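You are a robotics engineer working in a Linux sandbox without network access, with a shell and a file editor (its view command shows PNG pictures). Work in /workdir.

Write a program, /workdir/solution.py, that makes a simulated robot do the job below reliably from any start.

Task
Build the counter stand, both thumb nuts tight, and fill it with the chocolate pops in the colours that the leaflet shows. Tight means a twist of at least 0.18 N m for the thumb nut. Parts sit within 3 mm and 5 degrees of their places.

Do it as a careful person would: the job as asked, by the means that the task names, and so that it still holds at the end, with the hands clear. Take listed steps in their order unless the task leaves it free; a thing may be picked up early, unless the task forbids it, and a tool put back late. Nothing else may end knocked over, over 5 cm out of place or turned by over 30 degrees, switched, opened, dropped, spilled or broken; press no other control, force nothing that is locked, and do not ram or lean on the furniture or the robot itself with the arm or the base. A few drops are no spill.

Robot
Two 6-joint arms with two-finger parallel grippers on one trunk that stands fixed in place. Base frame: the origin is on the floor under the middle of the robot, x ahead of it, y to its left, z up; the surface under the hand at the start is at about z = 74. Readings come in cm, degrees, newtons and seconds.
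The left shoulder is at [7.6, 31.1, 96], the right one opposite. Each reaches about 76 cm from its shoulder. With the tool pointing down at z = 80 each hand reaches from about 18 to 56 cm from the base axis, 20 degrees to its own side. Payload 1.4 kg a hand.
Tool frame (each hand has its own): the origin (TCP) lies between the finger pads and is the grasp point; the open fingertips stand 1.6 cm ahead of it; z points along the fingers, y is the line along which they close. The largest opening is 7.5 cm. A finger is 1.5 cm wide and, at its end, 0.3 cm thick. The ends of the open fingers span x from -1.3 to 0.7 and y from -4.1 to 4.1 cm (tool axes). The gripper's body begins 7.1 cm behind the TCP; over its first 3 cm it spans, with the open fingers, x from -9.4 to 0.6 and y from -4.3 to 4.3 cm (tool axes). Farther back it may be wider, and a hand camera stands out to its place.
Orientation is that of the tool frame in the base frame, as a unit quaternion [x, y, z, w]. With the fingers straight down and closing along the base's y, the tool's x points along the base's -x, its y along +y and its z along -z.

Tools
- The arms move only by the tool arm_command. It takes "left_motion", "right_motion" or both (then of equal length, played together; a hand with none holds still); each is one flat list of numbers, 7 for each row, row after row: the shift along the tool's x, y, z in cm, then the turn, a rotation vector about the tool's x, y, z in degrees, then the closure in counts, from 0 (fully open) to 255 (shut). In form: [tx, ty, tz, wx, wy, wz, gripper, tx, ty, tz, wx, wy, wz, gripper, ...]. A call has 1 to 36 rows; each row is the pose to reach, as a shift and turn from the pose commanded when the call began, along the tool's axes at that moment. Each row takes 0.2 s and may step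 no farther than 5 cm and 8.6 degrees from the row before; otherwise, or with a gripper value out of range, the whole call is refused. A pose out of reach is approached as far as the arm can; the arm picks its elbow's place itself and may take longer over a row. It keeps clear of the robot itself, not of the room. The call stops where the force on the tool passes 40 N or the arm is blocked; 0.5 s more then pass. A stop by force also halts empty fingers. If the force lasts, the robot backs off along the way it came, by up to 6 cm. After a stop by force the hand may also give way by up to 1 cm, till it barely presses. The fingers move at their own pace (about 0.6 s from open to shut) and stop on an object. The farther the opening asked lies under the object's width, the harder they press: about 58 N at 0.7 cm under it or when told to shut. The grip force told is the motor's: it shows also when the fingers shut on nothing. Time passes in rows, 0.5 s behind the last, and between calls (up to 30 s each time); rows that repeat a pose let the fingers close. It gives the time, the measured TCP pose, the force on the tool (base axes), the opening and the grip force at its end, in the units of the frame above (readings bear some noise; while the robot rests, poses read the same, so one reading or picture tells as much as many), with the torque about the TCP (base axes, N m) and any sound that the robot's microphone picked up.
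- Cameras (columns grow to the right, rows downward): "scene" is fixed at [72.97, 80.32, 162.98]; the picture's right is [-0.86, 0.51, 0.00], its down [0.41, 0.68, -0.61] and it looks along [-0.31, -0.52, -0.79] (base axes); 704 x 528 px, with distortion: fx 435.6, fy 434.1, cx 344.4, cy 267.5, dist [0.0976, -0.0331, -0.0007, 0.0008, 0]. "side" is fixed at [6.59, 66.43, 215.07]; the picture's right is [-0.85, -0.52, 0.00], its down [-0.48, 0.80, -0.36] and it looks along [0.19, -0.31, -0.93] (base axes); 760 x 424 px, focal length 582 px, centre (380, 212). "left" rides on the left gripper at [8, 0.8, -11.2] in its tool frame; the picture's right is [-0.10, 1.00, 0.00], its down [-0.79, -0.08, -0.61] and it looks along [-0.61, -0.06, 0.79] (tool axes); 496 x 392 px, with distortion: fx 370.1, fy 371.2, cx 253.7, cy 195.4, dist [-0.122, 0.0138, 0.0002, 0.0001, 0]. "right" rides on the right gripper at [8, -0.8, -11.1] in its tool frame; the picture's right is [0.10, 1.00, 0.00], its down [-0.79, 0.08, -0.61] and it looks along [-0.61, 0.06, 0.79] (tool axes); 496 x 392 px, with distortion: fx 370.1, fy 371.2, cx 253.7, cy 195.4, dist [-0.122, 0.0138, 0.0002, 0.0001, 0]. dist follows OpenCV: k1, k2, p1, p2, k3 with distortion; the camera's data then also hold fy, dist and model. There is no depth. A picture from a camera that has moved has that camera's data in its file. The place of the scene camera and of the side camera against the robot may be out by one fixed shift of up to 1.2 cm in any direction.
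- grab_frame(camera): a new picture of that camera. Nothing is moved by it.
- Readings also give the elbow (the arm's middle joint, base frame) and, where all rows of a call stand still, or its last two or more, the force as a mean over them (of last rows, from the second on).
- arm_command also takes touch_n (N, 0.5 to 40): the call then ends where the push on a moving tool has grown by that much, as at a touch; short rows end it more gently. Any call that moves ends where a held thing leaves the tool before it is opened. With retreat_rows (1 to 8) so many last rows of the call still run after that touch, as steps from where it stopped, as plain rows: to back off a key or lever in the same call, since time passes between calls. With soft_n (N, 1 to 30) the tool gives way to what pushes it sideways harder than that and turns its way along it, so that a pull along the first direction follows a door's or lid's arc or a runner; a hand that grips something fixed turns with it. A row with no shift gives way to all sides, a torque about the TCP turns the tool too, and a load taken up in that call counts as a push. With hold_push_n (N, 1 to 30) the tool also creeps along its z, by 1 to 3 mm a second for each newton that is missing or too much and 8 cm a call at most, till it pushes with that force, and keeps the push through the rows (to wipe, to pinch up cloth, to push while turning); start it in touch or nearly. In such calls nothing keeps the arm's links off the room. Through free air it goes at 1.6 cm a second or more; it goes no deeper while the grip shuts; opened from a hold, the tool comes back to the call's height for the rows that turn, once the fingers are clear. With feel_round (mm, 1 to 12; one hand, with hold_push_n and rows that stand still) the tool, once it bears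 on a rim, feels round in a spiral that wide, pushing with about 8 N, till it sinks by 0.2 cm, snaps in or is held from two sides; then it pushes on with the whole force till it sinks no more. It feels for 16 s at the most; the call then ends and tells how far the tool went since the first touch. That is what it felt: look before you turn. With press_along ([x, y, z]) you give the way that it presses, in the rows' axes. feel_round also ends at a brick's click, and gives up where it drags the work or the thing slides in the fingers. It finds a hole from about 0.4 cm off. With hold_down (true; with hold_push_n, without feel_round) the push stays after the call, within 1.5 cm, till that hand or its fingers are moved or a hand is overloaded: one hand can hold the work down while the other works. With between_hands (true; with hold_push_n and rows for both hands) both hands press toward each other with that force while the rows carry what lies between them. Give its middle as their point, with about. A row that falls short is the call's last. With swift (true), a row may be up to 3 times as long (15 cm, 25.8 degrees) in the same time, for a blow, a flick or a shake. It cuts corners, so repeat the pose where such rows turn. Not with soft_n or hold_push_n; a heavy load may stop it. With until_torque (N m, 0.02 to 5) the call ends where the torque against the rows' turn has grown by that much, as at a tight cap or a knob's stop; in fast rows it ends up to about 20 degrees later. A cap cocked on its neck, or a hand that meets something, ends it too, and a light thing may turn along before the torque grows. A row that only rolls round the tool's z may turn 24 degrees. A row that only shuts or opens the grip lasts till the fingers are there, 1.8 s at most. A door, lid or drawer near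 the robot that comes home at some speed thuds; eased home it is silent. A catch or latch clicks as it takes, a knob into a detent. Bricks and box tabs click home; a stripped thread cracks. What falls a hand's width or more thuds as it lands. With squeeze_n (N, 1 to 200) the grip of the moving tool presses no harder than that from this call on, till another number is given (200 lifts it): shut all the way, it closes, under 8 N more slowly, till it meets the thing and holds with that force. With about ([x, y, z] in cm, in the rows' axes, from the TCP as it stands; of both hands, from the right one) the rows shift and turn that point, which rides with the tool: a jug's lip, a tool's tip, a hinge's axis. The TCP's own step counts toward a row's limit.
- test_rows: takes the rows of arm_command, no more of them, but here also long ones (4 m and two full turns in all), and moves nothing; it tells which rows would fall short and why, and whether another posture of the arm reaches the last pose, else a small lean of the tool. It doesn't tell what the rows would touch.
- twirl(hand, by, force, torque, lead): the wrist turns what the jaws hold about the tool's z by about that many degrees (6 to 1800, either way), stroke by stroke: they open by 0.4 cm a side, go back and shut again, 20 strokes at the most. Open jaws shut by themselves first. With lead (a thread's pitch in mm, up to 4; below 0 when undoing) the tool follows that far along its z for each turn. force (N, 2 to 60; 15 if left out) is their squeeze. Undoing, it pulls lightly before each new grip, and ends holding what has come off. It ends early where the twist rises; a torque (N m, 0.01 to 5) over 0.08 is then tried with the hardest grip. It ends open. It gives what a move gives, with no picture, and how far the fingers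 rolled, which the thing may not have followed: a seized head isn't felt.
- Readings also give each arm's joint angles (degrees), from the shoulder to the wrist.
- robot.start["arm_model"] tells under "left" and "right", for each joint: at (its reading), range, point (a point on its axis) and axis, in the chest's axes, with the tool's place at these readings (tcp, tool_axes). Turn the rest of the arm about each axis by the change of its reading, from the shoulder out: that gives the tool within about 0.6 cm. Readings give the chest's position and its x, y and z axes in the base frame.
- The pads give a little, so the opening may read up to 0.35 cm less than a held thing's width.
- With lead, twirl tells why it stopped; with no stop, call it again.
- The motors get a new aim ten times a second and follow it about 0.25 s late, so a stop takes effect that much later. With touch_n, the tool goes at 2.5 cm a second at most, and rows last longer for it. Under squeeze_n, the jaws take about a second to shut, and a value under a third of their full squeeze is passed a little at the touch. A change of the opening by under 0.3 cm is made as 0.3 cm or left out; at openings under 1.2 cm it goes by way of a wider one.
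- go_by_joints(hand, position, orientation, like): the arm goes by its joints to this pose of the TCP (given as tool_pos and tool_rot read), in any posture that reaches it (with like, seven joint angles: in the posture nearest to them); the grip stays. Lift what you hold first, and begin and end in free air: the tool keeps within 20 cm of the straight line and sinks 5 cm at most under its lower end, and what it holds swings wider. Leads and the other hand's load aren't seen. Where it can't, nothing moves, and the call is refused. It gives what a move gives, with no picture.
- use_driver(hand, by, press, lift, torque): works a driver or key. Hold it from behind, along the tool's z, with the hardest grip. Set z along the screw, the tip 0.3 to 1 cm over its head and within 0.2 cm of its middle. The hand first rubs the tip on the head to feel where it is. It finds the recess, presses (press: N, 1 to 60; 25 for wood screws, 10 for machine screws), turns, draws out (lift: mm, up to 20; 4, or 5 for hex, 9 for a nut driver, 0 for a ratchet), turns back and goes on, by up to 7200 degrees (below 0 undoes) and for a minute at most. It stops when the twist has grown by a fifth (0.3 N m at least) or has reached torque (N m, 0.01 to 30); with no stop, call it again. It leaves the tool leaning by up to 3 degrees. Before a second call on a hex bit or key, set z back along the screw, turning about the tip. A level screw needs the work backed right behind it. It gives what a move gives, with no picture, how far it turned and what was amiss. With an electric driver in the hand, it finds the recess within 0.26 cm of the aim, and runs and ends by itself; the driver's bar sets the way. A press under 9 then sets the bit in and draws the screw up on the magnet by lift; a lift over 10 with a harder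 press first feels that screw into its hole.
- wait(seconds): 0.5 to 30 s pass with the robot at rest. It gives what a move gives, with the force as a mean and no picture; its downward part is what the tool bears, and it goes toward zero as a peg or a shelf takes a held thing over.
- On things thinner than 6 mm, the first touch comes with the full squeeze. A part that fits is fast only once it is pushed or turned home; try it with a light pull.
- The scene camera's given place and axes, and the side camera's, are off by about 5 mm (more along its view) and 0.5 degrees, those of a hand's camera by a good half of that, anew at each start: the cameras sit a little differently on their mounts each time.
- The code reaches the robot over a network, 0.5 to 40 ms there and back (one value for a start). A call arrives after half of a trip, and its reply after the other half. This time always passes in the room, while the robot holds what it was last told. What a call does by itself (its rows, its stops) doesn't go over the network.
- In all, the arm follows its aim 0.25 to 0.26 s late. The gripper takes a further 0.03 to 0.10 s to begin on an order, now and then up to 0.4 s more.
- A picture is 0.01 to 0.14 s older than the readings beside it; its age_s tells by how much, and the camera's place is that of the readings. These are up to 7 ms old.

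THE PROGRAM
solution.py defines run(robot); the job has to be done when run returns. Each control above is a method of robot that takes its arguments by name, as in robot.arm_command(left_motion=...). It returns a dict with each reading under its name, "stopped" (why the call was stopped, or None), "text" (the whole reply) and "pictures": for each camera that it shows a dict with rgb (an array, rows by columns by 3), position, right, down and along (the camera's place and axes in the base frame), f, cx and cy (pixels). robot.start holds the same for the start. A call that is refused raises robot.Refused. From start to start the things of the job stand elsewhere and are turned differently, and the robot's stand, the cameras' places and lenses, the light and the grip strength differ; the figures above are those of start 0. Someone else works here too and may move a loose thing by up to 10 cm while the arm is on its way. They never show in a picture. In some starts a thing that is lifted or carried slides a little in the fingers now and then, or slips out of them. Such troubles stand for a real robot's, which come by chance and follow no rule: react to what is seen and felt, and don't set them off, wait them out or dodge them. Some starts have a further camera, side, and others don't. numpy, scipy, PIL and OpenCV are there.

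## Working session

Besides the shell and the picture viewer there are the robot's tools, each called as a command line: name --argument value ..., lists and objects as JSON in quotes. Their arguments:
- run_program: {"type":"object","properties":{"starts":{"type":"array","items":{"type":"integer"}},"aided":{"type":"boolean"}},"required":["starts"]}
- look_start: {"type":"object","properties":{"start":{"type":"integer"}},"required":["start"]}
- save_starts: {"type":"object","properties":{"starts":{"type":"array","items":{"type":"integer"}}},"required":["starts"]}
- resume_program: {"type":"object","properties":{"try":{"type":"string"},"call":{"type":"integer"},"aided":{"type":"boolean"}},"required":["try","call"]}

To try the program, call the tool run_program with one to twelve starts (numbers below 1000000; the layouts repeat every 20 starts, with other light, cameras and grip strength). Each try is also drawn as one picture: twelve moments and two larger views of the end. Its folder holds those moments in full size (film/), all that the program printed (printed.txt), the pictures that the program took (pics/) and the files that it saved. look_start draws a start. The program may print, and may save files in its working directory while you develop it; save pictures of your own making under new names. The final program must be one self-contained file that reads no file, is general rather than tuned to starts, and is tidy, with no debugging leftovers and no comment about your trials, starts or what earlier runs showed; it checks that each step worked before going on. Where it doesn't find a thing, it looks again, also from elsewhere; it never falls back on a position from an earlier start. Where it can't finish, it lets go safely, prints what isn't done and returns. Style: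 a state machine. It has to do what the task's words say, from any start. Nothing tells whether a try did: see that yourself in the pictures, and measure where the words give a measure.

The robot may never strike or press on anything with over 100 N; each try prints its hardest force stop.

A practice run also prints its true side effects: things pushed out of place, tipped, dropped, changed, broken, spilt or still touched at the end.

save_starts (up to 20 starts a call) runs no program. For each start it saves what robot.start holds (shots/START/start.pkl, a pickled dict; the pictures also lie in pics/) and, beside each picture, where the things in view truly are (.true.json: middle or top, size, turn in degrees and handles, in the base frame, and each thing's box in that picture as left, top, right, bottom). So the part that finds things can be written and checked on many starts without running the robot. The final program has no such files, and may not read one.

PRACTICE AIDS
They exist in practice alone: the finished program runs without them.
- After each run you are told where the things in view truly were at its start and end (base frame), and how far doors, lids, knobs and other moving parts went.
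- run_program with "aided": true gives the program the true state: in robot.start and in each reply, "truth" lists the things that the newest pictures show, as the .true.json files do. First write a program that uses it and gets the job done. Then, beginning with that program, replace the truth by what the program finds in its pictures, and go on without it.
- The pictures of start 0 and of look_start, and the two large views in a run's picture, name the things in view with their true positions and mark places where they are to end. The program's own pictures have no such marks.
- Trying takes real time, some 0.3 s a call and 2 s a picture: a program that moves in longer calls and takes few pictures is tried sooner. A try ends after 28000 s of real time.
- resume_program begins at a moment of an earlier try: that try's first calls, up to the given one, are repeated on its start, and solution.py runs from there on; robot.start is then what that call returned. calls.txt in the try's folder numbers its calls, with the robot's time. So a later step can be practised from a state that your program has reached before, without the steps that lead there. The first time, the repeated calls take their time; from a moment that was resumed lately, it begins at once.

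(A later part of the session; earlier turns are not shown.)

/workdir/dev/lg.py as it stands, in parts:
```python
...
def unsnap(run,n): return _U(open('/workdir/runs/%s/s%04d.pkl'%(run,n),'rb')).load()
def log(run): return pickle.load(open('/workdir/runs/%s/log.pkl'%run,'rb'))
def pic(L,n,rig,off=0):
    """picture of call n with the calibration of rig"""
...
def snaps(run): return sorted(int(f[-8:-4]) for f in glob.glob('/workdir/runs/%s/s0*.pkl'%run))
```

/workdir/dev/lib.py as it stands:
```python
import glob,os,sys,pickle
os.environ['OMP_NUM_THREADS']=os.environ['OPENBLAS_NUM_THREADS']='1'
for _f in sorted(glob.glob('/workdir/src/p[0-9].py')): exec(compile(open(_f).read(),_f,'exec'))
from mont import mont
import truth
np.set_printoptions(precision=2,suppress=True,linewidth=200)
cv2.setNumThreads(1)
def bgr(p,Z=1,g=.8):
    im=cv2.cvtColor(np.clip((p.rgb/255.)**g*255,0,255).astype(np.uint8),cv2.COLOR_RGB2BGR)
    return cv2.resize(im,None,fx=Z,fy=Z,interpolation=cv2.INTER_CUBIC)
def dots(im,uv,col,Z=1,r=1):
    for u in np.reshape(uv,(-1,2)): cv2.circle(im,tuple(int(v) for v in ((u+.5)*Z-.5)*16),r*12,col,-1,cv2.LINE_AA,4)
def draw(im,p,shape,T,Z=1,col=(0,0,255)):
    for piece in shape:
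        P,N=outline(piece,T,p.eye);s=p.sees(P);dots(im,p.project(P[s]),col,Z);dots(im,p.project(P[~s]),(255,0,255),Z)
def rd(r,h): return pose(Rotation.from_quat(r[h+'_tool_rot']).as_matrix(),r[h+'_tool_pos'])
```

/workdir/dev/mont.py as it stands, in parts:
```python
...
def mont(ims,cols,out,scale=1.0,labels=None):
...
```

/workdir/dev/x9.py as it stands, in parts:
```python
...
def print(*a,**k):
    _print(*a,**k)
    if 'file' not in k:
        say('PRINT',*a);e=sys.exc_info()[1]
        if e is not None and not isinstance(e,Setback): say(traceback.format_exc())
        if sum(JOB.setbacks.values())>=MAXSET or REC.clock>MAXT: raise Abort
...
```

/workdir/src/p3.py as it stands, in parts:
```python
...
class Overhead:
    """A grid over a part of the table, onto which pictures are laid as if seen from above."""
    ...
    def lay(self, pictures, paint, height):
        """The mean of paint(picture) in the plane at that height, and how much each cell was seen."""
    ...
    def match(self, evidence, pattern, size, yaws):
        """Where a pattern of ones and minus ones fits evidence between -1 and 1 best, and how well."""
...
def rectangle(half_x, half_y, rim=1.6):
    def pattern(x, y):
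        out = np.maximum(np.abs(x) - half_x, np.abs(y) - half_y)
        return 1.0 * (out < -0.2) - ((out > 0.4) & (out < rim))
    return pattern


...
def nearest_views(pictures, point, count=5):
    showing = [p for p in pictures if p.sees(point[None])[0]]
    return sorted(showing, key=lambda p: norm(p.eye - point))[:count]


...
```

run_program --starts '[196,197,198,199,200,201,202,208,209,211,213,214]' --aided true

```text
start 196: the program ran to its end; ended at 1826 s after 1094 calls; force stops 0; side effects: none; picture: runs/026_start196/film.png
truly, at the start (base frame, cm): stand base middle [37.7, 32.5, 78.7], turned -89.0 degrees; stand shelf middle [21.7, 42.4, 76.0], turned 88.0 degrees; wooden pillar middle [55.0, 42.2, 76.5], turned 10.0 degrees; wooden pillar middle [54.6, 32.5, 76.5], turned 88.0 degrees; milk chocolate pop middle [23.2, 61.7, 74.9], turned -149.0 degrees; white chocolate pop middle [62.4, 17.0, 74.9], turned 130.0 degrees; ruby chocolate pop middle [46.6, -11.1, 74.9], turned -3.0 degrees; milk chocolate pop middle [50.7, 50.7, 74.9], turned 135.0 degrees; white chocolate pop middle [36.8, 79.5, 74.9], turned -38.0 degrees; ruby chocolate pop middle [28.6, -10.0, 74.9], turned 110.0 degrees; milk chocolate pop middle [33.5, 57.8, 74.9], turned 58.0 degrees; white chocolate pop middle [40.7, 54.6, 74.9], turned -149.0 degrees; ruby chocolate pop middle [58.6, -0.5, 74.9], turned 48.0 degrees; thumb nut middle [57.8, 67.4, 74.8], turned -45.0 degrees; thumb nut middle [23.2, 11.3, 74.8], turned 44.0 degrees; drying block middle [36.5, 2.5, 75.3], turned -90.0 degrees
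truly, at the end (base frame, cm): stand base middle [37.7, 32.4, 78.7], turned -89.0 degrees; stand shelf middle [41.9, 32.4, 82.6], turned -89.0 degrees; wooden pillar middle [42.0, 20.0, 78.7], turned -21.0 degrees; wooden pillar middle [41.8, 45.0, 78.7], turned 90.0 degrees; milk chocolate pop middle [33.7, 43.1, 80.6], turned 72.0 degrees; white chocolate pop middle [33.6, 38.1, 80.6], turned 153.0 degrees; ruby chocolate pop middle [42.0, 24.0, 86.6], turned 90.0 degrees; milk chocolate pop middle [33.7, 26.7, 80.7], turned 53.0 degrees; white chocolate pop middle [41.8, 29.4, 86.6], turned 12.0 degrees; ruby chocolate pop middle [41.9, 40.9, 86.6], turned 179.0 degrees; milk chocolate pop middle [41.8, 35.5, 86.6], turned -46.0 degrees; white chocolate pop middle [33.4, 21.9, 80.6], turned 157.0 degrees; ruby chocolate pop middle [33.6, 32.2, 80.7], turned 18.0 degrees; thumb nut middle [42.1, 20.0, 83.0], turned -172.0 degrees; thumb nut middle [41.7, 45.0, 83.0], turned -146.0 degrees; shelf rest middle [26.0, 35.0, 74.6], turned -90.0 degrees
The stand is built and filled.

start 197: the program ran to its end; ended at 2119 s after 1323 calls; force stops 0; side effects: none; picture: runs/026_start197/film.png
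truly, at the start (base frame, cm): stand base middle [48.7, 13.5, 78.7], turned -91.0 degrees; stand shelf middle [36.4, 13.3, 76.6], turned -88.0 degrees; wooden pillar middle [49.1, 32.3, 76.5], turned -18.0 degrees; wooden pillar middle [47.4, -34.2, 76.5], turned 33.0 degrees; milk chocolate pop middle [57.9, 34.9, 74.9], turned -25.0 degrees; white chocolate pop middle [42.9, -23.7, 76.5], turned -10.0 degrees; ruby chocolate pop middle [61.9, 2.9, 74.9], turned -70.0 degrees; milk chocolate pop middle [77.8, 37.1, 74.9], turned -42.0 degrees; white chocolate pop middle [67.2, 40.4, 74.9], turned 161.0 degrees; ruby chocolate pop middle [57.7, -32.0, 74.9], turned 134.0 degrees; milk chocolate pop middle [52.2, 61.3, 74.9], turned -118.0 degrees; white chocolate pop middle [37.6, 39.4, 74.9], turned -111.0 degrees; ruby chocolate pop middle [46.7, -24.7, 74.9], turned 69.0 degrees; thumb nut middle [37.0, 32.0, 74.8], turned 119.0 degrees; thumb nut middle [40.0, -5.7, 74.8], turned -99.0 degrees; drying block middle [46.5, 47.5, 75.3], turned -90.0 degrees
truly, at the end (base frame, cm): stand base middle [48.5, 13.6, 78.7], turned -92.0 degrees; stand shelf middle [52.7, 13.4, 82.6], turned -92.0 degrees; wooden pillar middle [53.2, 25.8, 78.7], turned -28.0 degrees; wooden pillar middle [52.2, 1.0, 78.7], turned 9.0 degrees; milk chocolate pop middle [43.8, 8.2, 80.6], turned -9.0 degrees; white chocolate pop middle [52.5, 11.1, 86.6], turned -88.0 degrees; ruby chocolate pop middle [52.1, 5.0, 86.6], turned -11.0 degrees; milk chocolate pop middle [44.8, 24.7, 80.7], turned 72.0 degrees; white chocolate pop middle [44.7, 19.2, 80.7], turned -118.0 degrees; ruby chocolate pop middle [44.0, 13.5, 80.6], turned 110.0 degrees; milk chocolate pop middle [52.8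, 15.7, 86.6], turned 164.0 degrees; white chocolate pop middle [43.7, 2.6, 80.6], turned 12.0 degrees; ruby chocolate pop middle [52.6, 21.5, 86.6], turned 101.0 degrees; thumb nut middle [53.2, 25.9, 83.0], turned 38.0 degrees; thumb nut middle [52.2, 0.9, 83.0], turned -81.0 degrees; drying block middle [46.0, 47.5, 75.3], turned -90.0 degrees
The stand is built and filled.

start 198: the program ran to its end; ended at 2009 s after 1239 calls; force stops 0; side effects: none; picture: runs/026_start198/film.png
truly, at the start (base frame, cm): stand base middle [43.8, 16.5, 78.7], turned -89.0 degrees; stand shelf middle [30.6, 16.1, 76.6], turned -90.0 degrees; wooden pillar middle [55.1, 24.5, 76.5], turned 5.0 degrees; wooden pillar middle [34.9, -31.5, 76.5], turned 142.0 degrees; milk chocolate pop middle [58.0, 35.7, 74.9], turned 45.0 degrees; white chocolate pop middle [62.2, -2.0, 74.9], turned -54.0 degrees; ruby chocolate pop middle [31.7, -5.1, 74.9], turned -128.0 degrees; milk chocolate pop middle [32.1, 38.6, 74.9], turned -119.0 degrees; white chocolate pop middle [63.9, 43.7, 74.9], turned -177.0 degrees; ruby chocolate pop middle [53.7, -28.3, 74.9], turned 134.0 degrees; milk chocolate pop middle [32.0, 55.5, 74.9], turned 106.0 degrees; white chocolate pop middle [43.1, 58.8, 74.9], turned 134.0 degrees; ruby chocolate pop middle [46.5, -5.0, 74.9], turned -5.0 degrees; thumb nut middle [45.6, 36.8, 74.8], turned -130.0 degrees; thumb nut middle [48.5, -3.5, 74.8], turned 94.0 degrees; drying block middle [41.5, -17.5, 75.3], turned -90.0 degrees
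truly, at the end (base frame, cm): stand base middle [43.9, 16.5, 78.7], turned -90.0 degrees; stand shelf middle [48.1, 16.4, 82.6], turned -90.0 degrees; wooden pillar middle [48.0, 29.0, 78.7], turned 24.0 degrees; wooden pillar middle [48.2, 4.0, 78.7], turned -111.0 degrees; milk chocolate pop middle [39.9, 27.4, 80.7], turned 2.0 degrees; white chocolate pop middle [47.7, 13.7, 86.6], turned -25.0 degrees; ruby chocolate pop middle [47.9, 8.0, 86.6], turned -22.0 degrees; milk chocolate pop middle [40.1, 11.2, 80.6], turned 148.0 degrees; white chocolate pop middle [39.5, 5.9, 80.6], turned 149.0 degrees; ruby chocolate pop middle [40.0, 16.4, 80.6], turned 99.0 degrees; milk chocolate pop middle [48.1, 18.8, 86.6], turned 33.0 degrees; white chocolate pop middle [39.8, 21.7, 80.7], turned 46.0 degrees; ruby chocolate pop middle [48.0, 24.2, 86.6], turned 98.0 degrees; thumb nut middle [48.0, 29.0, 83.0], turned -178.0 degrees; thumb nut middle [48.2, 4.0, 83.0], turned 63.0 degrees; drying block middle [43.5, 48.1, 75.3], turned -89.0 degrees
pick: the fingers were held up on their way to the milk
The stand is built and filled.

start 199: the program ran to its end; ended at 1765 s after 1092 calls; force stops 0; side effects: none; picture: runs/026_start199/film.png
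truly, at the start (base frame, cm): stand base middle [44.0, 10.0, 78.7], turned -90.0 degrees; stand shelf middle [30.9, 14.6, 76.6], turned -96.0 degrees; wooden pillar middle [59.1, 18.2, 76.5], turned 6.0 degrees; wooden pillar middle [57.1, 7.3, 76.5], turned -27.0 degrees; milk chocolate pop middle [46.0, 56.7, 74.9], turned 79.0 degrees; white chocolate pop middle [26.8, -21.3, 74.9], turned -8.0 degrees; ruby chocolate pop middle [59.7, -3.6, 74.9], turned -168.0 degrees; milk chocolate pop middle [48.2, 35.8, 76.2], turned 17.0 degrees; white chocolate pop middle [31.1, 53.0, 74.9], turned 169.0 degrees; ruby chocolate pop middle [30.8, -11.3, 74.9], turned -56.0 degrees; milk chocolate pop middle [40.5, 54.8, 74.9], turned -67.0 degrees; white chocolate pop middle [64.5, 36.3, 74.9], turned -171.0 degrees; ruby chocolate pop middle [52.3, -9.0, 75.2], turned 27.0 degrees; thumb nut middle [57.4, 28.5, 74.8], turned 55.0 degrees; thumb nut middle [38.5, -11.3, 74.8], turned 164.0 degrees; drying block middle [41.5, -22.5, 75.3], turned -90.0 degrees
truly, at the end (base frame, cm): stand base middle [44.0, 10.0, 78.7], turned -91.0 degrees; stand shelf middle [48.3, 10.0, 82.6], turned -91.0 degrees; wooden pillar middle [48.4, 22.4, 78.7], turned 8.0 degrees; wooden pillar middle [48.1, -2.6, 78.7], turned -48.0 degrees; milk chocolate pop middle [40.1, 4.8, 80.6], turned 75.0 degrees; white chocolate pop middle [40.0, 15.7, 80.7], turned 78.0 degrees; ruby chocolate pop middle [48.5, 1.8, 86.6], turned 129.0 degrees; milk chocolate pop middle [40.0, 20.7, 80.7], turned -9.0 degrees; white chocolate pop middle [40.0, -0.6, 80.6], turned 102.0 degrees; ruby chocolate pop middle [48.6, 17.8, 86.6], turned 42.0 degrees; milk chocolate pop middle [47.9, 12.7,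 86.6], turned -7.0 degrees; white chocolate pop middle [48.0, 6.9, 86.6], turned -168.0 degrees; ruby chocolate pop middle [40.0, 9.9, 80.7], turned 59.0 degrees; thumb nut middle [48.4, 22.4, 83.0], turned 29.0 degrees; thumb nut middle [48.1, -2.6, 83.0], turned -169.0 degrees
The stand is built and filled.

start 200: the program ran to its end; ended at 1618 s after 988 calls; force stops 0; side effects: none; picture: runs/026_start200/film.png
truly, at the start (base frame, cm): stand base middle [44.3, 21.6, 78.7], turned -89.0 degrees; stand shelf middle [31.0, 20.0, 76.6], turned -90.0 degrees; wooden pillar middle [40.0, 44.7, 76.5], turned -98.0 degrees; wooden pillar middle [49.5, 1.6, 76.5], turned 83.0 degrees; milk chocolate pop middle [26.1, 38.2, 74.9], turned 176.0 degrees; white chocolate pop middle [57.2, 2.5, 74.9], turned -149.0 degrees; ruby chocolate pop middle [27.7, -1.5, 74.9], turned 34.0 degrees; milk chocolate pop middle [44.9, 68.0, 74.9], turned 52.0 degrees; white chocolate pop middle [32.0, 63.6, 74.9], turned 128.0 degrees; ruby chocolate pop middle [41.8, -21.9, 77.2], turned 38.0 degrees; milk chocolate pop middle [26.6, 47.0, 74.9], turned -122.0 degrees; white chocolate pop middle [54.8, 48.4, 74.9], turned 152.0 degrees; ruby chocolate pop middle [48.0, -23.7, 74.9], turned -79.0 degrees; thumb nut middle [63.6, 51.2, 74.8], turned -52.0 degrees; thumb nut middle [44.0, 0.0, 74.8], turned 163.0 degrees; drying block middle [38.7, -16.8, 75.3], turned -95.0 degrees
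truly, at the end (base frame, cm): stand base middle [44.2, 21.5, 78.7], turned -89.0 degrees; stand shelf middle [48.4, 21.5, 82.6], turned -89.0 degrees; wooden pillar middle [48.2, 34.1, 78.7], turned -113.0 degrees; wooden pillar middle [48.7, 9.1, 78.7], turned 95.0 degrees; milk chocolate pop middle [40.0, 32.1, 80.7], turned 50.0 degrees; white chocolate pop middle [48.2, 18.6, 86.6], turned -8.0 degrees; ruby chocolate pop middle [48.4, 13.1, 86.6], turned 73.0 degrees; milk chocolate pop middle [48.4, 23.9, 86.6], turned 4.0 degrees; white chocolate pop middle [39.9, 10.6, 80.6], turned 96.0 degrees; ruby chocolate pop middle [48.4, 29.8, 86.7], turned -26.0 degrees; milk chocolate pop middle [40.5, 16.1, 80.6], turned 109.0 degrees; white chocolate pop middle [40.1, 26.7, 80.7], turned 11.0 degrees; ruby chocolate pop middle [39.7, 21.7, 80.6], turned 169.0 degrees; thumb nut middle [48.7, 9.1, 83.0], turned -88.0 degrees; thumb nut middle [48.1, 34.1, 83.0], turned -156.0 degrees; drying block middle [41.5, 52.5, 75.3], turned -90.0 degrees
The stand is built and filled.

start 201: the program ran to its end; ended at 1099 s after 656 calls; force stops 0; side effects: none; picture: runs/026_start201/film.png
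truly, at the start (base frame, cm): stand base middle [48.9, 12.3, 78.7], turned -87.0 degrees; stand shelf middle [34.6, 11.4, 76.6], turned -92.0 degrees; wooden pillar middle [63.1, 26.2, 76.5], turned 59.0 degrees; wooden pillar middle [43.1, -32.2, 76.5], turned 123.0 degrees; milk chocolate pop middle [31.3, 43.5, 74.9], turned -176.0 degrees; white chocolate pop middle [56.8, -11.0, 74.9], turned 146.0 degrees; ruby chocolate pop middle [33.7, -29.8, 74.9], turned -129.0 degrees; milk chocolate pop middle [58.7, 54.9, 74.9], turned -31.0 degrees; white chocolate pop middle [34.9, 31.8, 74.9], turned -109.0 degrees; ruby chocolate pop middle [35.8, -12.4, 74.9], turned 76.0 degrees; milk chocolate pop middle [61.1, 35.0, 74.9], turned -80.0 degrees; white chocolate pop middle [63.3, 13.1, 74.9], turned -41.0 degrees; ruby chocolate pop middle [63.3, -1.4, 74.9], turned -70.0 degrees; thumb nut middle [41.1, 54.9, 74.8], turned -143.0 degrees; thumb nut middle [45.4, -9.3, 74.8], turned 123.0 degrees; drying block middle [46.5, -22.5, 75.3], turned -90.0 degrees
truly, at the end (base frame, cm): stand base middle [48.9, 12.3, 78.7], turned -87.0 degrees; stand shelf middle [39.8, 11.3, 75.4], turned -87.0 degrees; wooden pillar middle [52.4, 24.9, 78.7], turned 54.0 degrees; wooden pillar middle [53.8, 0.1, 78.7], turned -140.0 degrees; milk chocolate pop middle [31.3, 43.5, 74.9], turned -176.0 degrees; white chocolate pop middle [56.8, -11.0, 74.9], turned 146.0 degrees; ruby chocolate pop middle [33.7, -29.8, 74.9], turned -129.0 degrees; milk chocolate pop middle [58.7, 54.9, 74.9], turned -31.0 degrees; white chocolate pop middle [34.9, 31.8, 74.9], turned -109.0 degrees; ruby chocolate pop middle [35.8, -12.4, 74.9], turned 76.0 degrees; milk chocolate pop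 middle [61.1, 35.0, 74.9], turned -80.0 degrees; white chocolate pop middle [63.3, 13.1, 74.9], turned -41.0 degrees; ruby chocolate pop middle [63.3, -1.4, 74.9], turned -70.0 degrees; thumb nut middle [41.1, 54.9, 74.8], turned -143.0 degrees; thumb nut middle [45.4, -9.3, 74.8], turned 123.0 degrees; drying block middle [46.5, 42.5, 75.3], turned -90.0 degrees
put: stopped in row 8 (left hand): the held thing left the tool
choose: no shelf was found
choose: no shelf was found
choose: no shelf was found
choose: no shelf was found
choose: no shelf was found
choose: no shelf was found
choose: no shelf was found
Not done: shelf at y = +0 cm, nut at y = +12 cm, nut at y = -12 cm, ruby at y = -8 cm, white at y = -3 cm, milk at y = +3 cm, ruby at y = +8 cm, white at y = -11 cm, milk at y = -5 cm, ruby at y = +0 cm, white at y = +5 cm, milk at y = +11 cm

start 202: the program ran to its end; ended at 2246 s after 1386 calls; force stops 0; side effects: none; picture: runs/026_start202/film.png
truly, at the start (base frame, cm): stand base middle [50.8, 20.6, 78.7], turned -90.0 degrees; stand shelf middle [34.4, 15.0, 76.6], turned -92.0 degrees; wooden pillar middle [61.3, 7.0, 76.5], turned -102.0 degrees; wooden pillar middle [51.3, -22.5, 76.5], turned -75.0 degrees; milk chocolate pop middle [64.5, 28.7, 75.4], turned -63.0 degrees; white chocolate pop middle [36.7, -5.0, 74.9], turned 118.0 degrees; ruby chocolate pop middle [36.5, -26.0, 74.9], turned -94.0 degrees; milk chocolate pop middle [62.0, 40.9, 74.9], turned -99.0 degrees; white chocolate pop middle [32.4, 45.4, 74.9], turned 72.0 degrees; ruby chocolate pop middle [53.2, -5.0, 75.0], turned 42.0 degrees; milk chocolate pop middle [56.7, 47.3, 74.9], turned -101.0 degrees; white chocolate pop middle [48.5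, 42.1, 74.9], turned -85.0 degrees; ruby chocolate pop middle [32.7, -19.2, 74.9], turned -137.0 degrees; thumb nut middle [75.4, 45.5, 74.8], turned 127.0 degrees; thumb nut middle [57.3, -3.6, 74.8], turned 40.0 degrees; drying block middle [46.5, -12.5, 75.3], turned -90.0 degrees
truly, at the end (base frame, cm): stand base middle [50.9, 20.3, 78.7], turned -90.0 degrees; stand shelf middle [55.0, 20.2, 82.6], turned -90.0 degrees; wooden pillar middle [55.0, 32.8, 78.7], turned -83.0 degrees; wooden pillar middle [55.1, 7.9, 78.7], turned -92.0 degrees; milk chocolate pop middle [54.7, 22.8, 86.6], turned 5.0 degrees; white chocolate pop middle [46.9, 9.8, 80.6], turned 137.0 degrees; ruby chocolate pop middle [54.6, 28.4, 86.6], turned -4.0 degrees; milk chocolate pop middle [46.4, 14.7, 80.6], turned 1.0 degrees; white chocolate pop middle [46.8, 25.4, 80.6], turned 27.0 degrees; ruby chocolate pop middle [46.5, 20.7, 80.6], turned 134.0 degrees; milk chocolate pop middle [46.6, 30.8, 80.6], turned 120.0 degrees; white chocolate pop middle [54.8, 17.3, 86.6], turned -5.0 degrees; ruby chocolate pop middle [55.1, 11.8, 86.6], turned -12.0 degrees; thumb nut middle [55.0, 32.8, 83.0], turned 130.0 degrees; thumb nut middle [55.1, 7.8, 83.0], turned 17.0 degrees; drying block middle [47.3, 55.4, 75.3], turned -84.0 degrees
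put: stopped in row 5 (right hand): the held thing left the tool
pick: the milk lies otherwise than planned for
The stand is built and filled.

start 208: the program ran to its end; ended at 2391 s after 1386 calls; force stops 0; side effects: none; picture: runs/026_start208/film.png
truly, at the start (base frame, cm): stand base middle [50.0, 16.2, 78.7], turned -97.0 degrees; stand shelf middle [34.5, 15.7, 76.6], turned -97.0 degrees; wooden pillar middle [37.9, 33.4, 76.5], turned -137.0 degrees; wooden pillar middle [65.2, 10.4, 76.5], turned -57.0 degrees; milk chocolate pop middle [52.0, 59.7, 74.9], turned 119.0 degrees; white chocolate pop middle [62.6, -2.0, 74.9], turned 174.0 degrees; ruby chocolate pop middle [37.9, -5.7, 74.9], turned -14.0 degrees; milk chocolate pop middle [65.1, 46.0, 74.9], turned -99.0 degrees; white chocolate pop middle [41.6, 60.9, 74.9], turned 17.0 degrees; ruby chocolate pop middle [30.4, -9.1, 74.9], turned -22.0 degrees; milk chocolate pop middle [54.2, 53.9, 74.9], turned 86.0 degrees; white chocolate pop middle [36.1, 33.9, 77.7], turned 97.0 degrees; ruby chocolate pop middle [45.7, -35.3, 74.9], turned -174.0 degrees; thumb nut middle [74.4, 54.2, 74.8], turned -153.0 degrees; thumb nut middle [67.2, -17.0, 74.8], turned -141.0 degrees; drying block middle [46.5, -17.5, 75.3], turned -90.0 degrees
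truly, at the end (base frame, cm): stand base middle [49.8, 16.2, 78.7], turned -97.0 degrees; stand shelf middle [53.9, 15.6, 82.6], turned 83.0 degrees; wooden pillar middle [55.5, 28.1, 78.7], turned -13.0 degrees; milk chocolate pop middle [52.0, 59.7, 74.9], turned 119.0 degrees; white chocolate pop middle [62.6, -2.0, 74.9], turned 174.0 degrees; ruby chocolate pop middle [37.9, -5.7, 74.9], turned -14.0 degrees; milk chocolate pop middle [63.4, 44.9, 76.2], turned -95.0 degrees; white chocolate pop middle [41.6, 60.9, 74.9], turned 17.0 degrees; ruby chocolate pop middle [30.4, -9.1, 74.9], turned -22.0 degrees; milk chocolate pop middle [53.1, 53.7, 74.9], turned 85.0 degrees; white chocolate pop middle [36.1, 33.9, 77.7], turned 98.0 degrees; ruby chocolate pop middle [45.7, -35.3, 74.9], turned -174.0 degrees; thumb nut middle [75.6, 53.0, 74.8], turned -59.0 degrees; thumb nut middle [55.5, 28.1, 83.0], turned -87.0 degrees; drying block middle [45.8, 44.2, 75.3], turned -85.0 degrees
pick: the fingers did not close on the nut
pick: the fingers did not close on the nut
pick: the fingers did not close on the nut
pick: the fingers did not close on the nut
pick: the fingers did not close on the nut
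choose: no nut can be taken
choose: no nut can be taken
choose: no nut can be taken
Not done: nut at y = -12 cm, ruby at y = -8 cm, white at y = -3 cm, milk at y = +3 cm, ruby at y = +8 cm, white at y = -11 cm, milk at y = -5 cm, ruby at y = +0 cm, white at y = +5 cm, milk at y = +11 cm

start 209: the program ran to its end; ended at 2389 s after 1493 calls; force stops 0; side effects: none; picture: runs/026_start209/film.png
truly, at the start (base frame, cm): stand base middle [55.0, 13.2, 78.7], turned -92.0 degrees; stand shelf middle [42.9, 14.8, 76.6], turned -88.0 degrees; wooden pillar middle [69.6, 25.0, 76.5], turned -121.0 degrees; wooden pillar middle [48.8, -30.2, 76.5], turned -160.0 degrees; milk chocolate pop middle [73.8, 49.1, 74.9], turned -167.0 degrees; white chocolate pop middle [70.3, -9.7, 74.9], turned -137.0 degrees; ruby chocolate pop middle [40.5, -31.9, 74.9], turned -179.0 degrees; milk chocolate pop middle [54.7, 34.8, 74.9], turned -65.0 degrees; white chocolate pop middle [58.9, 62.0, 74.9], turned 16.0 degrees; ruby chocolate pop middle [68.5, 12.3, 74.9], turned 85.0 degrees; milk chocolate pop middle [44.3, 37.9, 74.9], turned -157.0 degrees; white chocolate pop middle [51.7, 50.1, 79.1], turned -35.0 degrees; ruby chocolate pop middle [36.5, -4.4, 74.9], turned -8.0 degrees; thumb nut middle [37.7, 34.1, 74.8], turned -36.0 degrees; thumb nut middle [48.9, -8.0, 74.8], turned -141.0 degrees; drying block middle [51.5, -17.5, 75.3], turned -90.0 degrees
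truly, at the end (base frame, cm): stand base middle [55.3, 12.9, 78.7], turned -91.0 degrees; stand shelf middle [59.5, 12.7, 82.6], turned -91.0 degrees; wooden pillar middle [59.8, 25.3, 78.7], turned -133.0 degrees; wooden pillar middle [59.2, 0.3, 78.7], turned -86.0 degrees; milk chocolate pop middle [51.3, 7.8, 80.6], turned 159.0 degrees; white chocolate pop middle [51.0, 18.5, 80.7], turned 80.0 degrees; ruby chocolate pop middle [59.7, 21.2, 86.6], turned 149.0 degrees; milk chocolate pop middle [59.1, 15.5, 86.6], turned -6.0 degrees; white chocolate pop middle [59.4, 9.7, 86.6], turned -4.0 degrees; ruby chocolate pop middle [59.0, 4.9, 86.6], turned 151.0 degrees; milk chocolate pop middle [51.4, 23.6, 80.7], turned 17.0 degrees; white chocolate pop middle [51.2, 2.1, 80.6], turned -116.0 degrees; ruby chocolate pop middle [51.1, 12.6, 80.6], turned 70.0 degrees; thumb nut middle [59.8, 25.3, 83.0], turned -124.0 degrees; thumb nut middle [59.2, 0.3, 83.0], turned 180.0 degrees; drying block middle [51.5, 47.5, 75.3], turned -90.0 degrees
put: the ruby did not go in
set_down: the white is not where it was
The stand is built and filled.

start 211: the program ran to its end; ended at 2099 s after 1187 calls; force stops 0; side effects: none; picture: runs/026_start211/film.png
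truly, at the start (base frame, cm): stand base middle [37.8, 32.0, 78.7], turned 90.0 degrees; stand shelf middle [25.6, 36.5, 76.6], turned -89.0 degrees; wooden pillar middle [54.4, 49.3, 76.5], turned 22.0 degrees; wooden pillar middle [53.3, -8.0, 76.5], turned 9.0 degrees; milk chocolate pop middle [68.9, 56.9, 74.9], turned -149.0 degrees; white chocolate pop middle [20.9, 13.5, 74.7], turned 92.0 degrees; ruby chocolate pop middle [52.1, 22.0, 74.9], turned 69.0 degrees; milk chocolate pop middle [54.8, 37.3, 74.9], turned -54.0 degrees; white chocolate pop middle [57.5, 72.5, 74.9], turned -173.0 degrees; ruby chocolate pop middle [40.8, -4.5, 74.9], turned -88.0 degrees; milk chocolate pop middle [23.8, 58.7, 74.9], turned 50.0 degrees; white chocolate pop middle [46.5, 78.0, 74.9], turned -135.0 degrees; ruby chocolate pop middle [53.5, 8.5, 74.9], turned -107.0 degrees; thumb nut middle [66.1, 67.6, 74.8], turned 139.0 degrees; thumb nut middle [24.2, -9.9, 74.8], turned -50.0 degrees; shelf rest middle [25.6, 36.5, 74.6], turned -89.0 degrees
truly, at the end (base frame, cm): stand base middle [38.2, 31.8, 78.7], turned 91.0 degrees; stand shelf middle [34.1, 31.6, 82.6], turned -89.0 degrees; wooden pillar middle [34.2, 19.2, 78.7], turned 32.0 degrees; wooden pillar middle [33.8, 44.3, 78.7], turned 140.0 degrees; milk chocolate pop middle [68.9, 56.9, 74.9], turned -149.0 degrees; white chocolate pop middle [56.8, 54.1, 74.9], turned -113.0 degrees; ruby chocolate pop middle [52.1, 22.0, 74.9], turned 69.0 degrees; milk chocolate pop middle [54.8, 37.3, 74.9], turned -54.0 degrees; white chocolate pop middle [57.5, 72.5, 74.9], turned -173.0 degrees; ruby chocolate pop middle [40.8, -4.5, 74.9], turned -88.0 degrees; milk chocolate pop middle [23.8, 58.7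, 74.9], turned 50.0 degrees; white chocolate pop middle [33.6, -14.9, 74.9], turned -158.0 degrees; ruby chocolate pop middle [53.5, 8.5, 74.9], turned -107.0 degrees; thumb nut middle [34.3, 19.2, 83.0], turned 21.0 degrees; thumb nut middle [33.7, 44.2, 83.0], turned 76.0 degrees; shelf rest middle [25.6, 36.5, 74.6], turned -89.0 degrees
put: the nut does not sit in its place
pick: no free way for the left arm
choose: no nut can be taken
choose: no nut can be taken
choose: no nut can be taken
choose: no nut can be taken
pick: the fingers did not close on the nut
set_down: no free way for the left arm
put: the nut does not sit in its place
Not done: nut at y = -12 cm, ruby at y = -8 cm, ruby at y = +8 cm, white at y = -3 cm, milk at y = +3 cm, white at y = -11 cm, milk at y = +11 cm, milk at y = -5 cm, white at y = +5 cm, ruby at y = +0 cm

start 213: the program ran to its end; ended at 2207 s after 1330 calls; force stops 0; side effects: none; picture: runs/026_start213/film.png
truly, at the start (base frame, cm): stand base middle [44.0, 30.0, 78.7], turned -90.0 degrees; stand shelf middle [27.8, 28.1, 76.6], turned 78.0 degrees; wooden pillar middle [34.2, 77.0, 76.5], turned -27.0 degrees; wooden pillar middle [42.8, -18.8, 76.5], turned 46.0 degrees; milk chocolate pop middle [36.6, 53.6, 77.4], turned -17.0 degrees; white chocolate pop middle [26.4, 0.5, 74.9], turned 14.0 degrees; ruby chocolate pop middle [31.1, -13.7, 74.9], turned 79.0 degrees; milk chocolate pop middle [57.7, 36.5, 74.9], turned 165.0 degrees; white chocolate pop middle [39.0, 50.8, 74.9], turned -140.0 degrees; ruby chocolate pop middle [25.5, 7.6, 74.8], turned 42.0 degrees; milk chocolate pop middle [46.5, 75.3, 74.9], turned -139.0 degrees; white chocolate pop middle [63.1, 52.1, 74.9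], turned 58.0 degrees; ruby chocolate pop middle [58.2, 18.0, 74.9], turned 102.0 degrees; thumb nut middle [31.0, 54.3, 74.8], turned 0.0 degrees; thumb nut middle [52.1, -16.7, 74.8], turned 35.0 degrees; drying block middle [41.5, -2.5, 75.3], turned -90.0 degrees
truly, at the end (base frame, cm): stand base middle [44.2, 30.2, 78.7], turned -90.0 degrees; stand shelf middle [48.5, 30.2, 82.6], turned -91.0 degrees; wooden pillar middle [48.5, 42.6, 78.7], turned -66.0 degrees; wooden pillar middle [48.4, 17.6, 78.7], turned 47.0 degrees; milk chocolate pop middle [40.0, 24.6, 80.7], turned -74.0 degrees; white chocolate pop middle [40.2, 19.8, 80.6], turned 84.0 degrees; ruby chocolate pop middle [48.8, 21.9, 86.6], turned 103.0 degrees; milk chocolate pop middle [40.5, 41.1, 80.6], turned -175.0 degrees; white chocolate pop middle [48.5, 27.8, 86.6], turned 176.0 degrees; ruby chocolate pop middle [48.5, 38.7, 86.6], turned 130.0 degrees; milk chocolate pop middle [48.5, 33.3, 86.6], turned 166.0 degrees; white chocolate pop middle [40.0, 35.4, 80.7], turned 6.0 degrees; ruby chocolate pop middle [40.1, 30.0, 80.7], turned 20.0 degrees; thumb nut middle [48.5, 42.6, 83.0], turned 9.0 degrees; thumb nut middle [48.3, 17.6, 83.0], turned 19.0 degrees; shelf rest middle [28.9, 27.9, 74.6], turned -87.0 degrees
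pick: the milk is not where it was
pick: the fingers did not close on the white
The stand is built and filled.

start 214: the program ran to its end; ended at 2096 s after 1300 calls; force stops 0; side effects: none; picture: runs/026_start214/film.png
truly, at the start (base frame, cm): stand base middle [49.0, 25.0, 78.7], turned -90.0 degrees; stand shelf middle [37.1, 23.2, 76.6], turned -87.0 degrees; wooden pillar middle [59.1, 16.7, 76.5], turned 66.0 degrees; wooden pillar middle [50.9, 3.0, 76.5], turned 19.0 degrees; milk chocolate pop middle [46.6, 48.3, 74.9], turned 101.0 degrees; white chocolate pop middle [40.1, -20.9, 74.9], turned 111.0 degrees; ruby chocolate pop middle [51.4, -19.5, 74.9], turned 60.0 degrees; milk chocolate pop middle [63.5, 27.2, 74.9], turned -172.0 degrees; white chocolate pop middle [33.8, 44.5, 74.9], turned 121.0 degrees; ruby chocolate pop middle [47.7, -13.0, 74.9], turned -110.0 degrees; milk chocolate pop middle [76.2, 48.7, 74.9], turned 52.0 degrees; white chocolate pop middle [66.2, 44.5, 74.9], turned -177.0 degrees; ruby chocolate pop middle [68.0, -15.5, 74.9], turned -65.0 degrees; thumb nut middle [48.0, 71.1, 74.8], turned 69.0 degrees; thumb nut middle [44.0, 4.9, 74.8], turned 173.0 degrees; drying block middle [48.3, -6.3, 75.3], turned -93.0 degrees
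truly, at the end (base frame, cm): stand base middle [48.9, 25.0, 78.7], turned -90.0 degrees; stand shelf middle [53.1, 24.9, 82.6], turned 89.0 degrees; wooden pillar middle [53.1, 12.5, 78.7], turned 55.0 degrees; wooden pillar middle [53.2, 37.5, 78.7], turned 61.0 degrees; milk chocolate pop middle [44.9, 35.6, 80.7], turned 56.0 degrees; white chocolate pop middle [45.1, 14.3, 80.6], turned 110.0 degrees; ruby chocolate pop middle [44.9, 24.8, 80.6], turned 103.0 degrees; milk chocolate pop middle [44.5, 19.3, 80.6], turned 9.0 degrees; white chocolate pop middle [53.2, 21.9, 86.6], turned 56.0 degrees; ruby chocolate pop middle [53.5, 16.8, 86.6], turned -5.0 degrees; milk chocolate pop middle [53.1, 27.2, 86.6], turned -131.0 degrees; white chocolate pop middle [44.8, 30.8, 80.7], turned 157.0 degrees; ruby chocolate pop middle [53.2, 32.6, 86.6], turned 14.0 degrees; thumb nut middle [53.1, 12.5, 83.0], turned -17.0 degrees; thumb nut middle [53.2, 37.5, 83.0], turned 167.0 degrees; drying block middle [46.5, 57.5, 75.3], turned -90.0 degrees
put: the nut did not go in
The stand is built and filled.
```

```bash
cd /workdir/dev; grep -E "STATE|PRINT|STOCK|STOP|TEXT" ../runs/026_start201/dbg.txt | cut -c1-260 | sed -n 7,22p; cat > tmp.py <<'E'
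from lg import *
run='026_start201';L=log(run);s=snaps(run);print(s)
T=[r[2]['truth'] for r in L if r[2].get('truth')][-1]
for r in L[::-1]:
    t=[t for t in r[2].get('truth') or [] if 'shelf' in t['name']]
    if len(t)>1: print(t);break
E
python tmp.py; sed -n 80,122p ../src/p3.py; grep -n "SHELF_SHAPE" -A6 ../src/p2.py | head -30
```

```text
[181 258s] STATE pick ('shelf', 4.2, 0.0)
[191 273s] STATE put ('shelf', 4.2, 0.0)
[195 283s] STOP stopped in row 8 (left hand): the held thing left the tool; the commanded pose is now the measured one
[195 283s] PRINT put: stopped in row 8 (left hand): the held thing left the tool
[195 283s] STATE recover ('shelf', 4.2, 0.0)
[201 293s] STATE survey ('shelf', 4.2, 0.0)
[265 394s] STOCK [('ruby', [31.7, -28.0, 76.0], 0.8), ('ruby', [61.0, -2.2, 75.6], 0.78), ('milk', [31.3, 46.9, 75.3], 0.55), ('nut', [45.9, -9.1, 74.8], 0.88), ('white', [58.9, -8.4, 75.6], 0.75), ('white', [61.9, 11.2, 75.5], 0.7), ('milk', [58.7, 34.8, 75.6
[265 394s] PRINT choose: no shelf was found
[265 394s] STATE recover ('shelf', 4.2, 0.0)
[268 416s] STATE survey ('shelf', 4.2, 0.0)
[322 498s] STOCK [('ruby', [31.7, -27.7, 75.9], 0.81), ('ruby', [61.0, -2.2, 75.6], 0.82), ('ruby', [38.9, -12.9, 75.6], 0.76), ('nut', [45.7, -9.1, 74.9], 0.84), ('white', [61.9, 11.1, 75.6], 0.74), ('white', [58.8, -8.4, 75.6], 0.76), ('white', [32.7, 33.0, 
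[322 498s] PRINT choose: no shelf was found
[322 498s] STATE recover ('shelf', 4.2, 0.0)
[326 525s] STATE survey ('shelf', 4.2, 0.0)
[377 588s] STOCK [('ruby', [31.7, -27.9, 75.6], 0.8), ('milk', [31.5, 46.7, 75.6], 0.56), ('white', [61.8, 11.0, 75.6], 0.75), ('ruby', [38.9, -13.1, 75.6], 0.78), ('nut', [41.5, 55.3, 74.9], 0.86), ('white', [32.6, 32.9, 75.6], 0.71), ('milk', [58.8, 34.6, 75
[377 588s] PRINT choose: no shelf was found
[50, 92, 103, 135, 145, 181, 191, 195, 201, 265, 268, 322, 326, 377, 380, 434, 438, 483, 486, 541, 545, 603, 606, 654]
[{'name': 'stand shelf', 'centre': [39.8, 11.3, 75.4], 'size': [29.6, 4.0, 2.8], 'yaw': -87.0, 'tilt': 0, 'foot_top_z': [74.0, 76.8]}, {'name': 'shelf rest', 'centre': [34.5, 11.4, 74.6], 'size': [19.0, 5.0, 1.2], 'yaw': -91.0, 'tilt': 0, 'foot_top_z': [74.0, 75.2]}]


def match_box(pictures, view, paint, half_x, half_y, height, count=1):
    """The poses, on the table, of up to count boxes whose top has the given paint."""
    colour, seen = view.lay(pictures, paint, height)
    evidence, found = (2 * colour[..., 0] - 1) * (seen > 0.1), []
    for _ in range(count):
        score, T = view.match(evidence, rectangle(half_x, half_y), half_y + 3, np.arange(-90, 90, 3))
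        if score > 0.55:
            found.append(T)
            evidence[(np.abs(apply(inv(T), view.points(0))[..., :2]) < [half_x + 1, half_y + 1]).all(-1)] = -1
    return found


def match_leaflet(pictures, view):
    """The pose of the leaflet, from where its lower edge meets the table, and how well it matches."""
    def edge(x, y):
        page, flank = (x > 0.2) & (np.abs(y) < 20.5), (np.abs(y) > 22) & (np.abs(y) < 29) & (x > -2.5)
        return 1.0 * (page & (x < 1.8)) - ((x < -0.5) & (x > -1.5) & (np.abs(y) < 22) | flank & (x < 1.5))

    paper, seen = view.lay(pictures, lambda p: p.colour('paper'), 0.3)
    return view.match((2 * paper[..., 0] - 1) * (seen > 0.1), edge, 30, np.arange(-45, 45, 2))


def nearest_views(pictures, point, count=5):
    showing = [p for p in pictures if p.sees(point[None])[0]]
    return sorted(showing, key=lambda p: norm(p.eye - point))[:count]


def agreement(fit):
    """The share of the visible outline of a fitted thing's first piece that was found."""
    agreeing, visible = fit.support[:, 0].sum(0)
    return agreeing / (visible + 4)


def filling(picture, piece, T):
    """The share of a piece's face that has the piece's colour in a picture."""
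    centre = apply(T, piece.corners.mean(0))
    face = centre + (outline(piece, T, picture.eye)[0] - centre) * np.array([0.45, 0.75])[:, None, None]
    face = face[picture.sees(face)]
    return sample(picture.colour(piece.colour), picture.project(face)).sum() / (len(face) + 4)


31:SHELF_SHAPE = [Piece(box_corners(2, 14.8, -SHELF_THICK / 2, SHELF_THICK / 2, 0.1), 0.1, 'wood', 'table', 0.5)] + [
32-    Piece(tube_corners(0, y, 0.7, SHELF_THICK / 2, SHELF_THICK / 2 + SOCKET), 0, 'brass', 'plain', 0.3)
33-    for y in SHELF_ROW]
34-
35-# The leaflet's frame: origin under the middle of its lower edge, x away from the reader.
36-PAGE = pose(rot(30 * EY))
37-DIAGRAM, DIAGRAM_SCALE = PAGE @ along([0, -15.5, 6.6], -EX, EZ), 0.307
--
44:    'shelf': SHELF_SHAPE,
45-    'pillar': [Piece(tube_corners(0, 0, 1.2, -PILLAR_HEIGHT / 2, PILLAR_HEIGHT / 2), 0, 'brown', None, 0.25)],
46-    'nut': [Piece(tube_corners(0, 0, 1.25, 0.15 - NUT_HEIGHT / 2, NUT_HEIGHT / 2 - 0.15), 0.15, 'metal', None, 0.15)],
47-    'block': [Piece(box_corners(4.8, 12.5, 0, 2.6), 0, 'paper', 'table', 0.7)],
48-    'leaflet': [Piece(apply(PAGE, box_corners(0.02, 21, 0, 29.7)), 0, 'paper', 'table', 0.7)],
49-    **{flavour: [Piece(np.zeros((1, 3)), BALL, flavour, None, 0.2),
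50-                 Piece(vec(0, 0, [-BALL - 0.5, STICK_RADIUS - STICK]), STICK_RADIUS, 'stick', None, 0.2)]
```

```bash
cd /workdir/dev; cat > tmp.py <<'E'
from lg import *
run='026_start201';L=log(run);j=unsnap(run,265);S=j.scene.stand
pics=[pic(L,n,j.rig) for n in range(201,265) if L[n][0]=='grab_frame']
view=Overhead(S[:2,3]-[26,30],S[:2,3]+[14,30],0.1)
ims=[]
im,seen=view.lay(pics,lambda p: bgr(p).astype(np.float32),1);ims.append(np.ascontiguousarray(im[::-1,::-1].clip(0,255).astype(np.uint8)))
for p in nearest_views(pics,np.array([39.8,11.3,75]),3): ims.append(cv2.resize(bgr(p),(600,400)))
mont(ims,2,'/workdir/v/a.png',1,list('abcd'))
view=Overhead(S[:2,3]-[26,64],S[:2,3]+[34,64])
for h in (2.2,1.0):
    colour, seen = view.lay(pics, woodwork, h);ev=(2 * colour[..., 0] - 1) * (seen > 0.1)
    print(view.match(ev, rectangle(2,14.8), 17.8, np.arange(-90, 90, 3)))
E
python tmp.py
```

```text
(np.float32(0.4695186), array([[ 1.  , -0.05,  0.  , 54.14],
       [ 0.05,  1.  ,  0.  , 12.94],
       [ 0.  ,  0.  ,  1.  , 74.  ],
       [ 0.  ,  0.  ,  0.  ,  1.  ]]))
(np.float32(0.5378368), array([[ 1.  , -0.05,  0.  , 40.14],
       [ 0.05,  1.  ,  0.  , 11.74],
       [ 0.  ,  0.  ,  1.  , 74.  ],
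       [ 0.  ,  0.  ,  0.  ,  1.  ]]))
```

View /workdir/v/a.png

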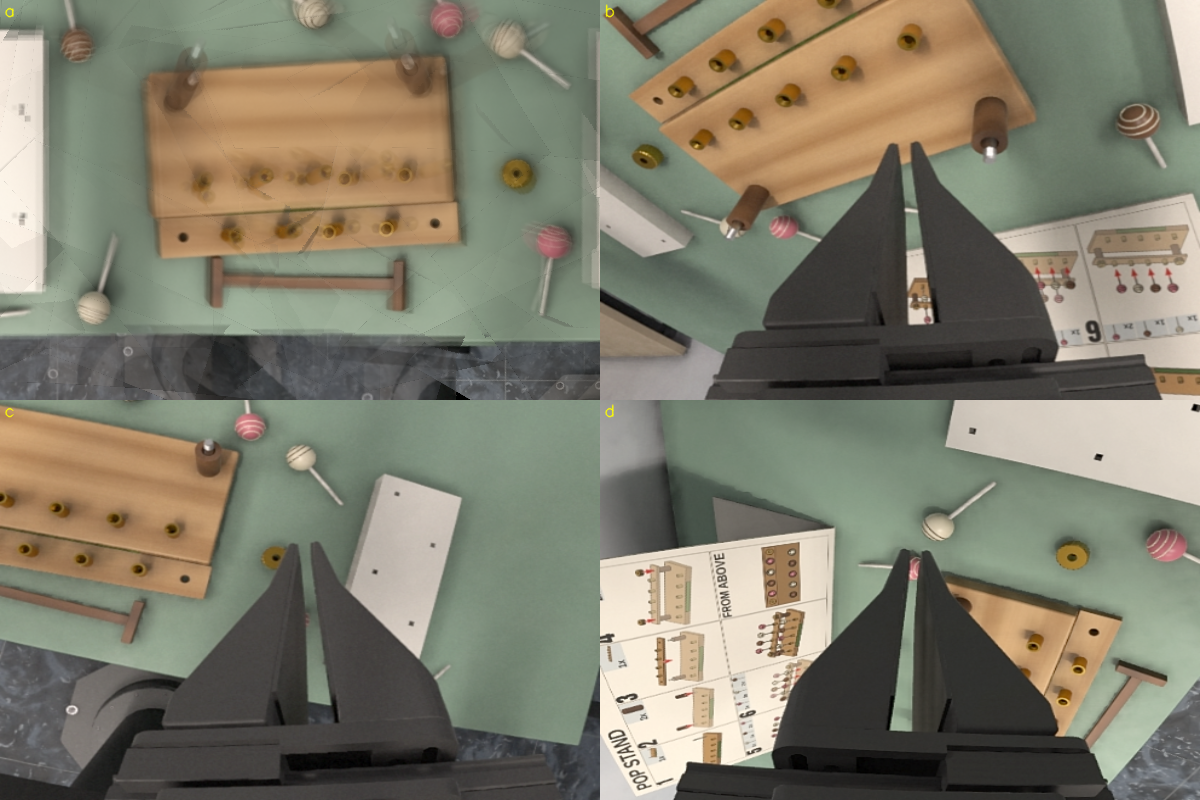

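```bash
cd /workdir/dev; grep -E "STATE|PRINT|PLAN|STOP|TEXT|SEEN|LOWER|NOROUTE" ../runs/026_start211/dbg.txt | awk -F'[[ ]' '$2>=380 && $2<=640' | cut -c1-210 | head -50
```

```text
[416 621s] STATE pick ('nut', 4.2, 12.5)
[416 621s] PLAN nut [66.56 67.9  74.8 ] left 22.63  w 2.80 tilt 52 52
[426 654s] STATE put ('nut', 4.2, 12.5)
[438 674s] LOWER nut 0.46 mouth 0.50 [ 0.35  1.05  0.32 -0.26  0.16 -0.46] [ 3.93 12.67 10.17] 1.1 TRUE (array([ 4. , 12.7, 10.2]), 2, 38.0)
[446 687s] LOWER nut -0.07 mouth 0.50 [ 0.66  0.52 -0.11 -0.08  0.15  0.07] [ 4.11 12.66  9.65] 0.8 TRUE (array([ 4.2, 12.5,  9.7]), 0, 38.0)
[452 692s] SEEN nut [ 0.01 -0.07  0.1 ] tilt 3.5 0.60 True TRUE (array([ 4.2, 12.5,  9.7]), 0, 38.0)
[452 692s] STATE screw ('nut', 4.2, 12.5)
[555 926s] STOP stopped in row 12 (left hand): the torque grew by the amount asked; the commanded pose is now the measured one
[568 943s] STOP stopped in row 2 (left hand): the torque grew by the amount asked; the commanded pose is now the measured one
[576 951s] STATE pick ('nut', 4.2, -12.5)
[576 951s] PLAN nut [29.24 19.89 75.4 ] left 35.40 relay w 2.80 tilt 57 34
[577 960s] NOROUTE left [ -15.56    6.63   30.98   50.55    1.97 -103.09] [ 13.53   6.57  82.16 -25.75 -50.21  50.54] [ 2.44 -0.28]
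[577 960s] NOROUTE left [ -15.56    6.63   30.98   50.55    1.97 -103.09] [ 13.53   6.57  82.16 -25.75 -50.21  50.54] [ 2.44 -0.28]
[578 966s] NOROUTE left [ 54.96 -25.45  15.53  64.71  -0.25   0.14] [ 13.53   6.57  82.16 -25.75 -50.21  50.54] [ 4.   -0.28]
[578 966s] NOROUTE left [ 54.96 -25.45  15.53  64.71  -0.25   0.14] [ 13.53   6.57  82.16 -25.75 -50.21  50.54] [ 4.   -0.28]
[578 966s] PRINT pick: no free way for the left arm
[578 966s] STATE recover ('nut', 4.2, -12.5)
[582 975s] STATE survey ('nut', 4.2, -12.5)
```

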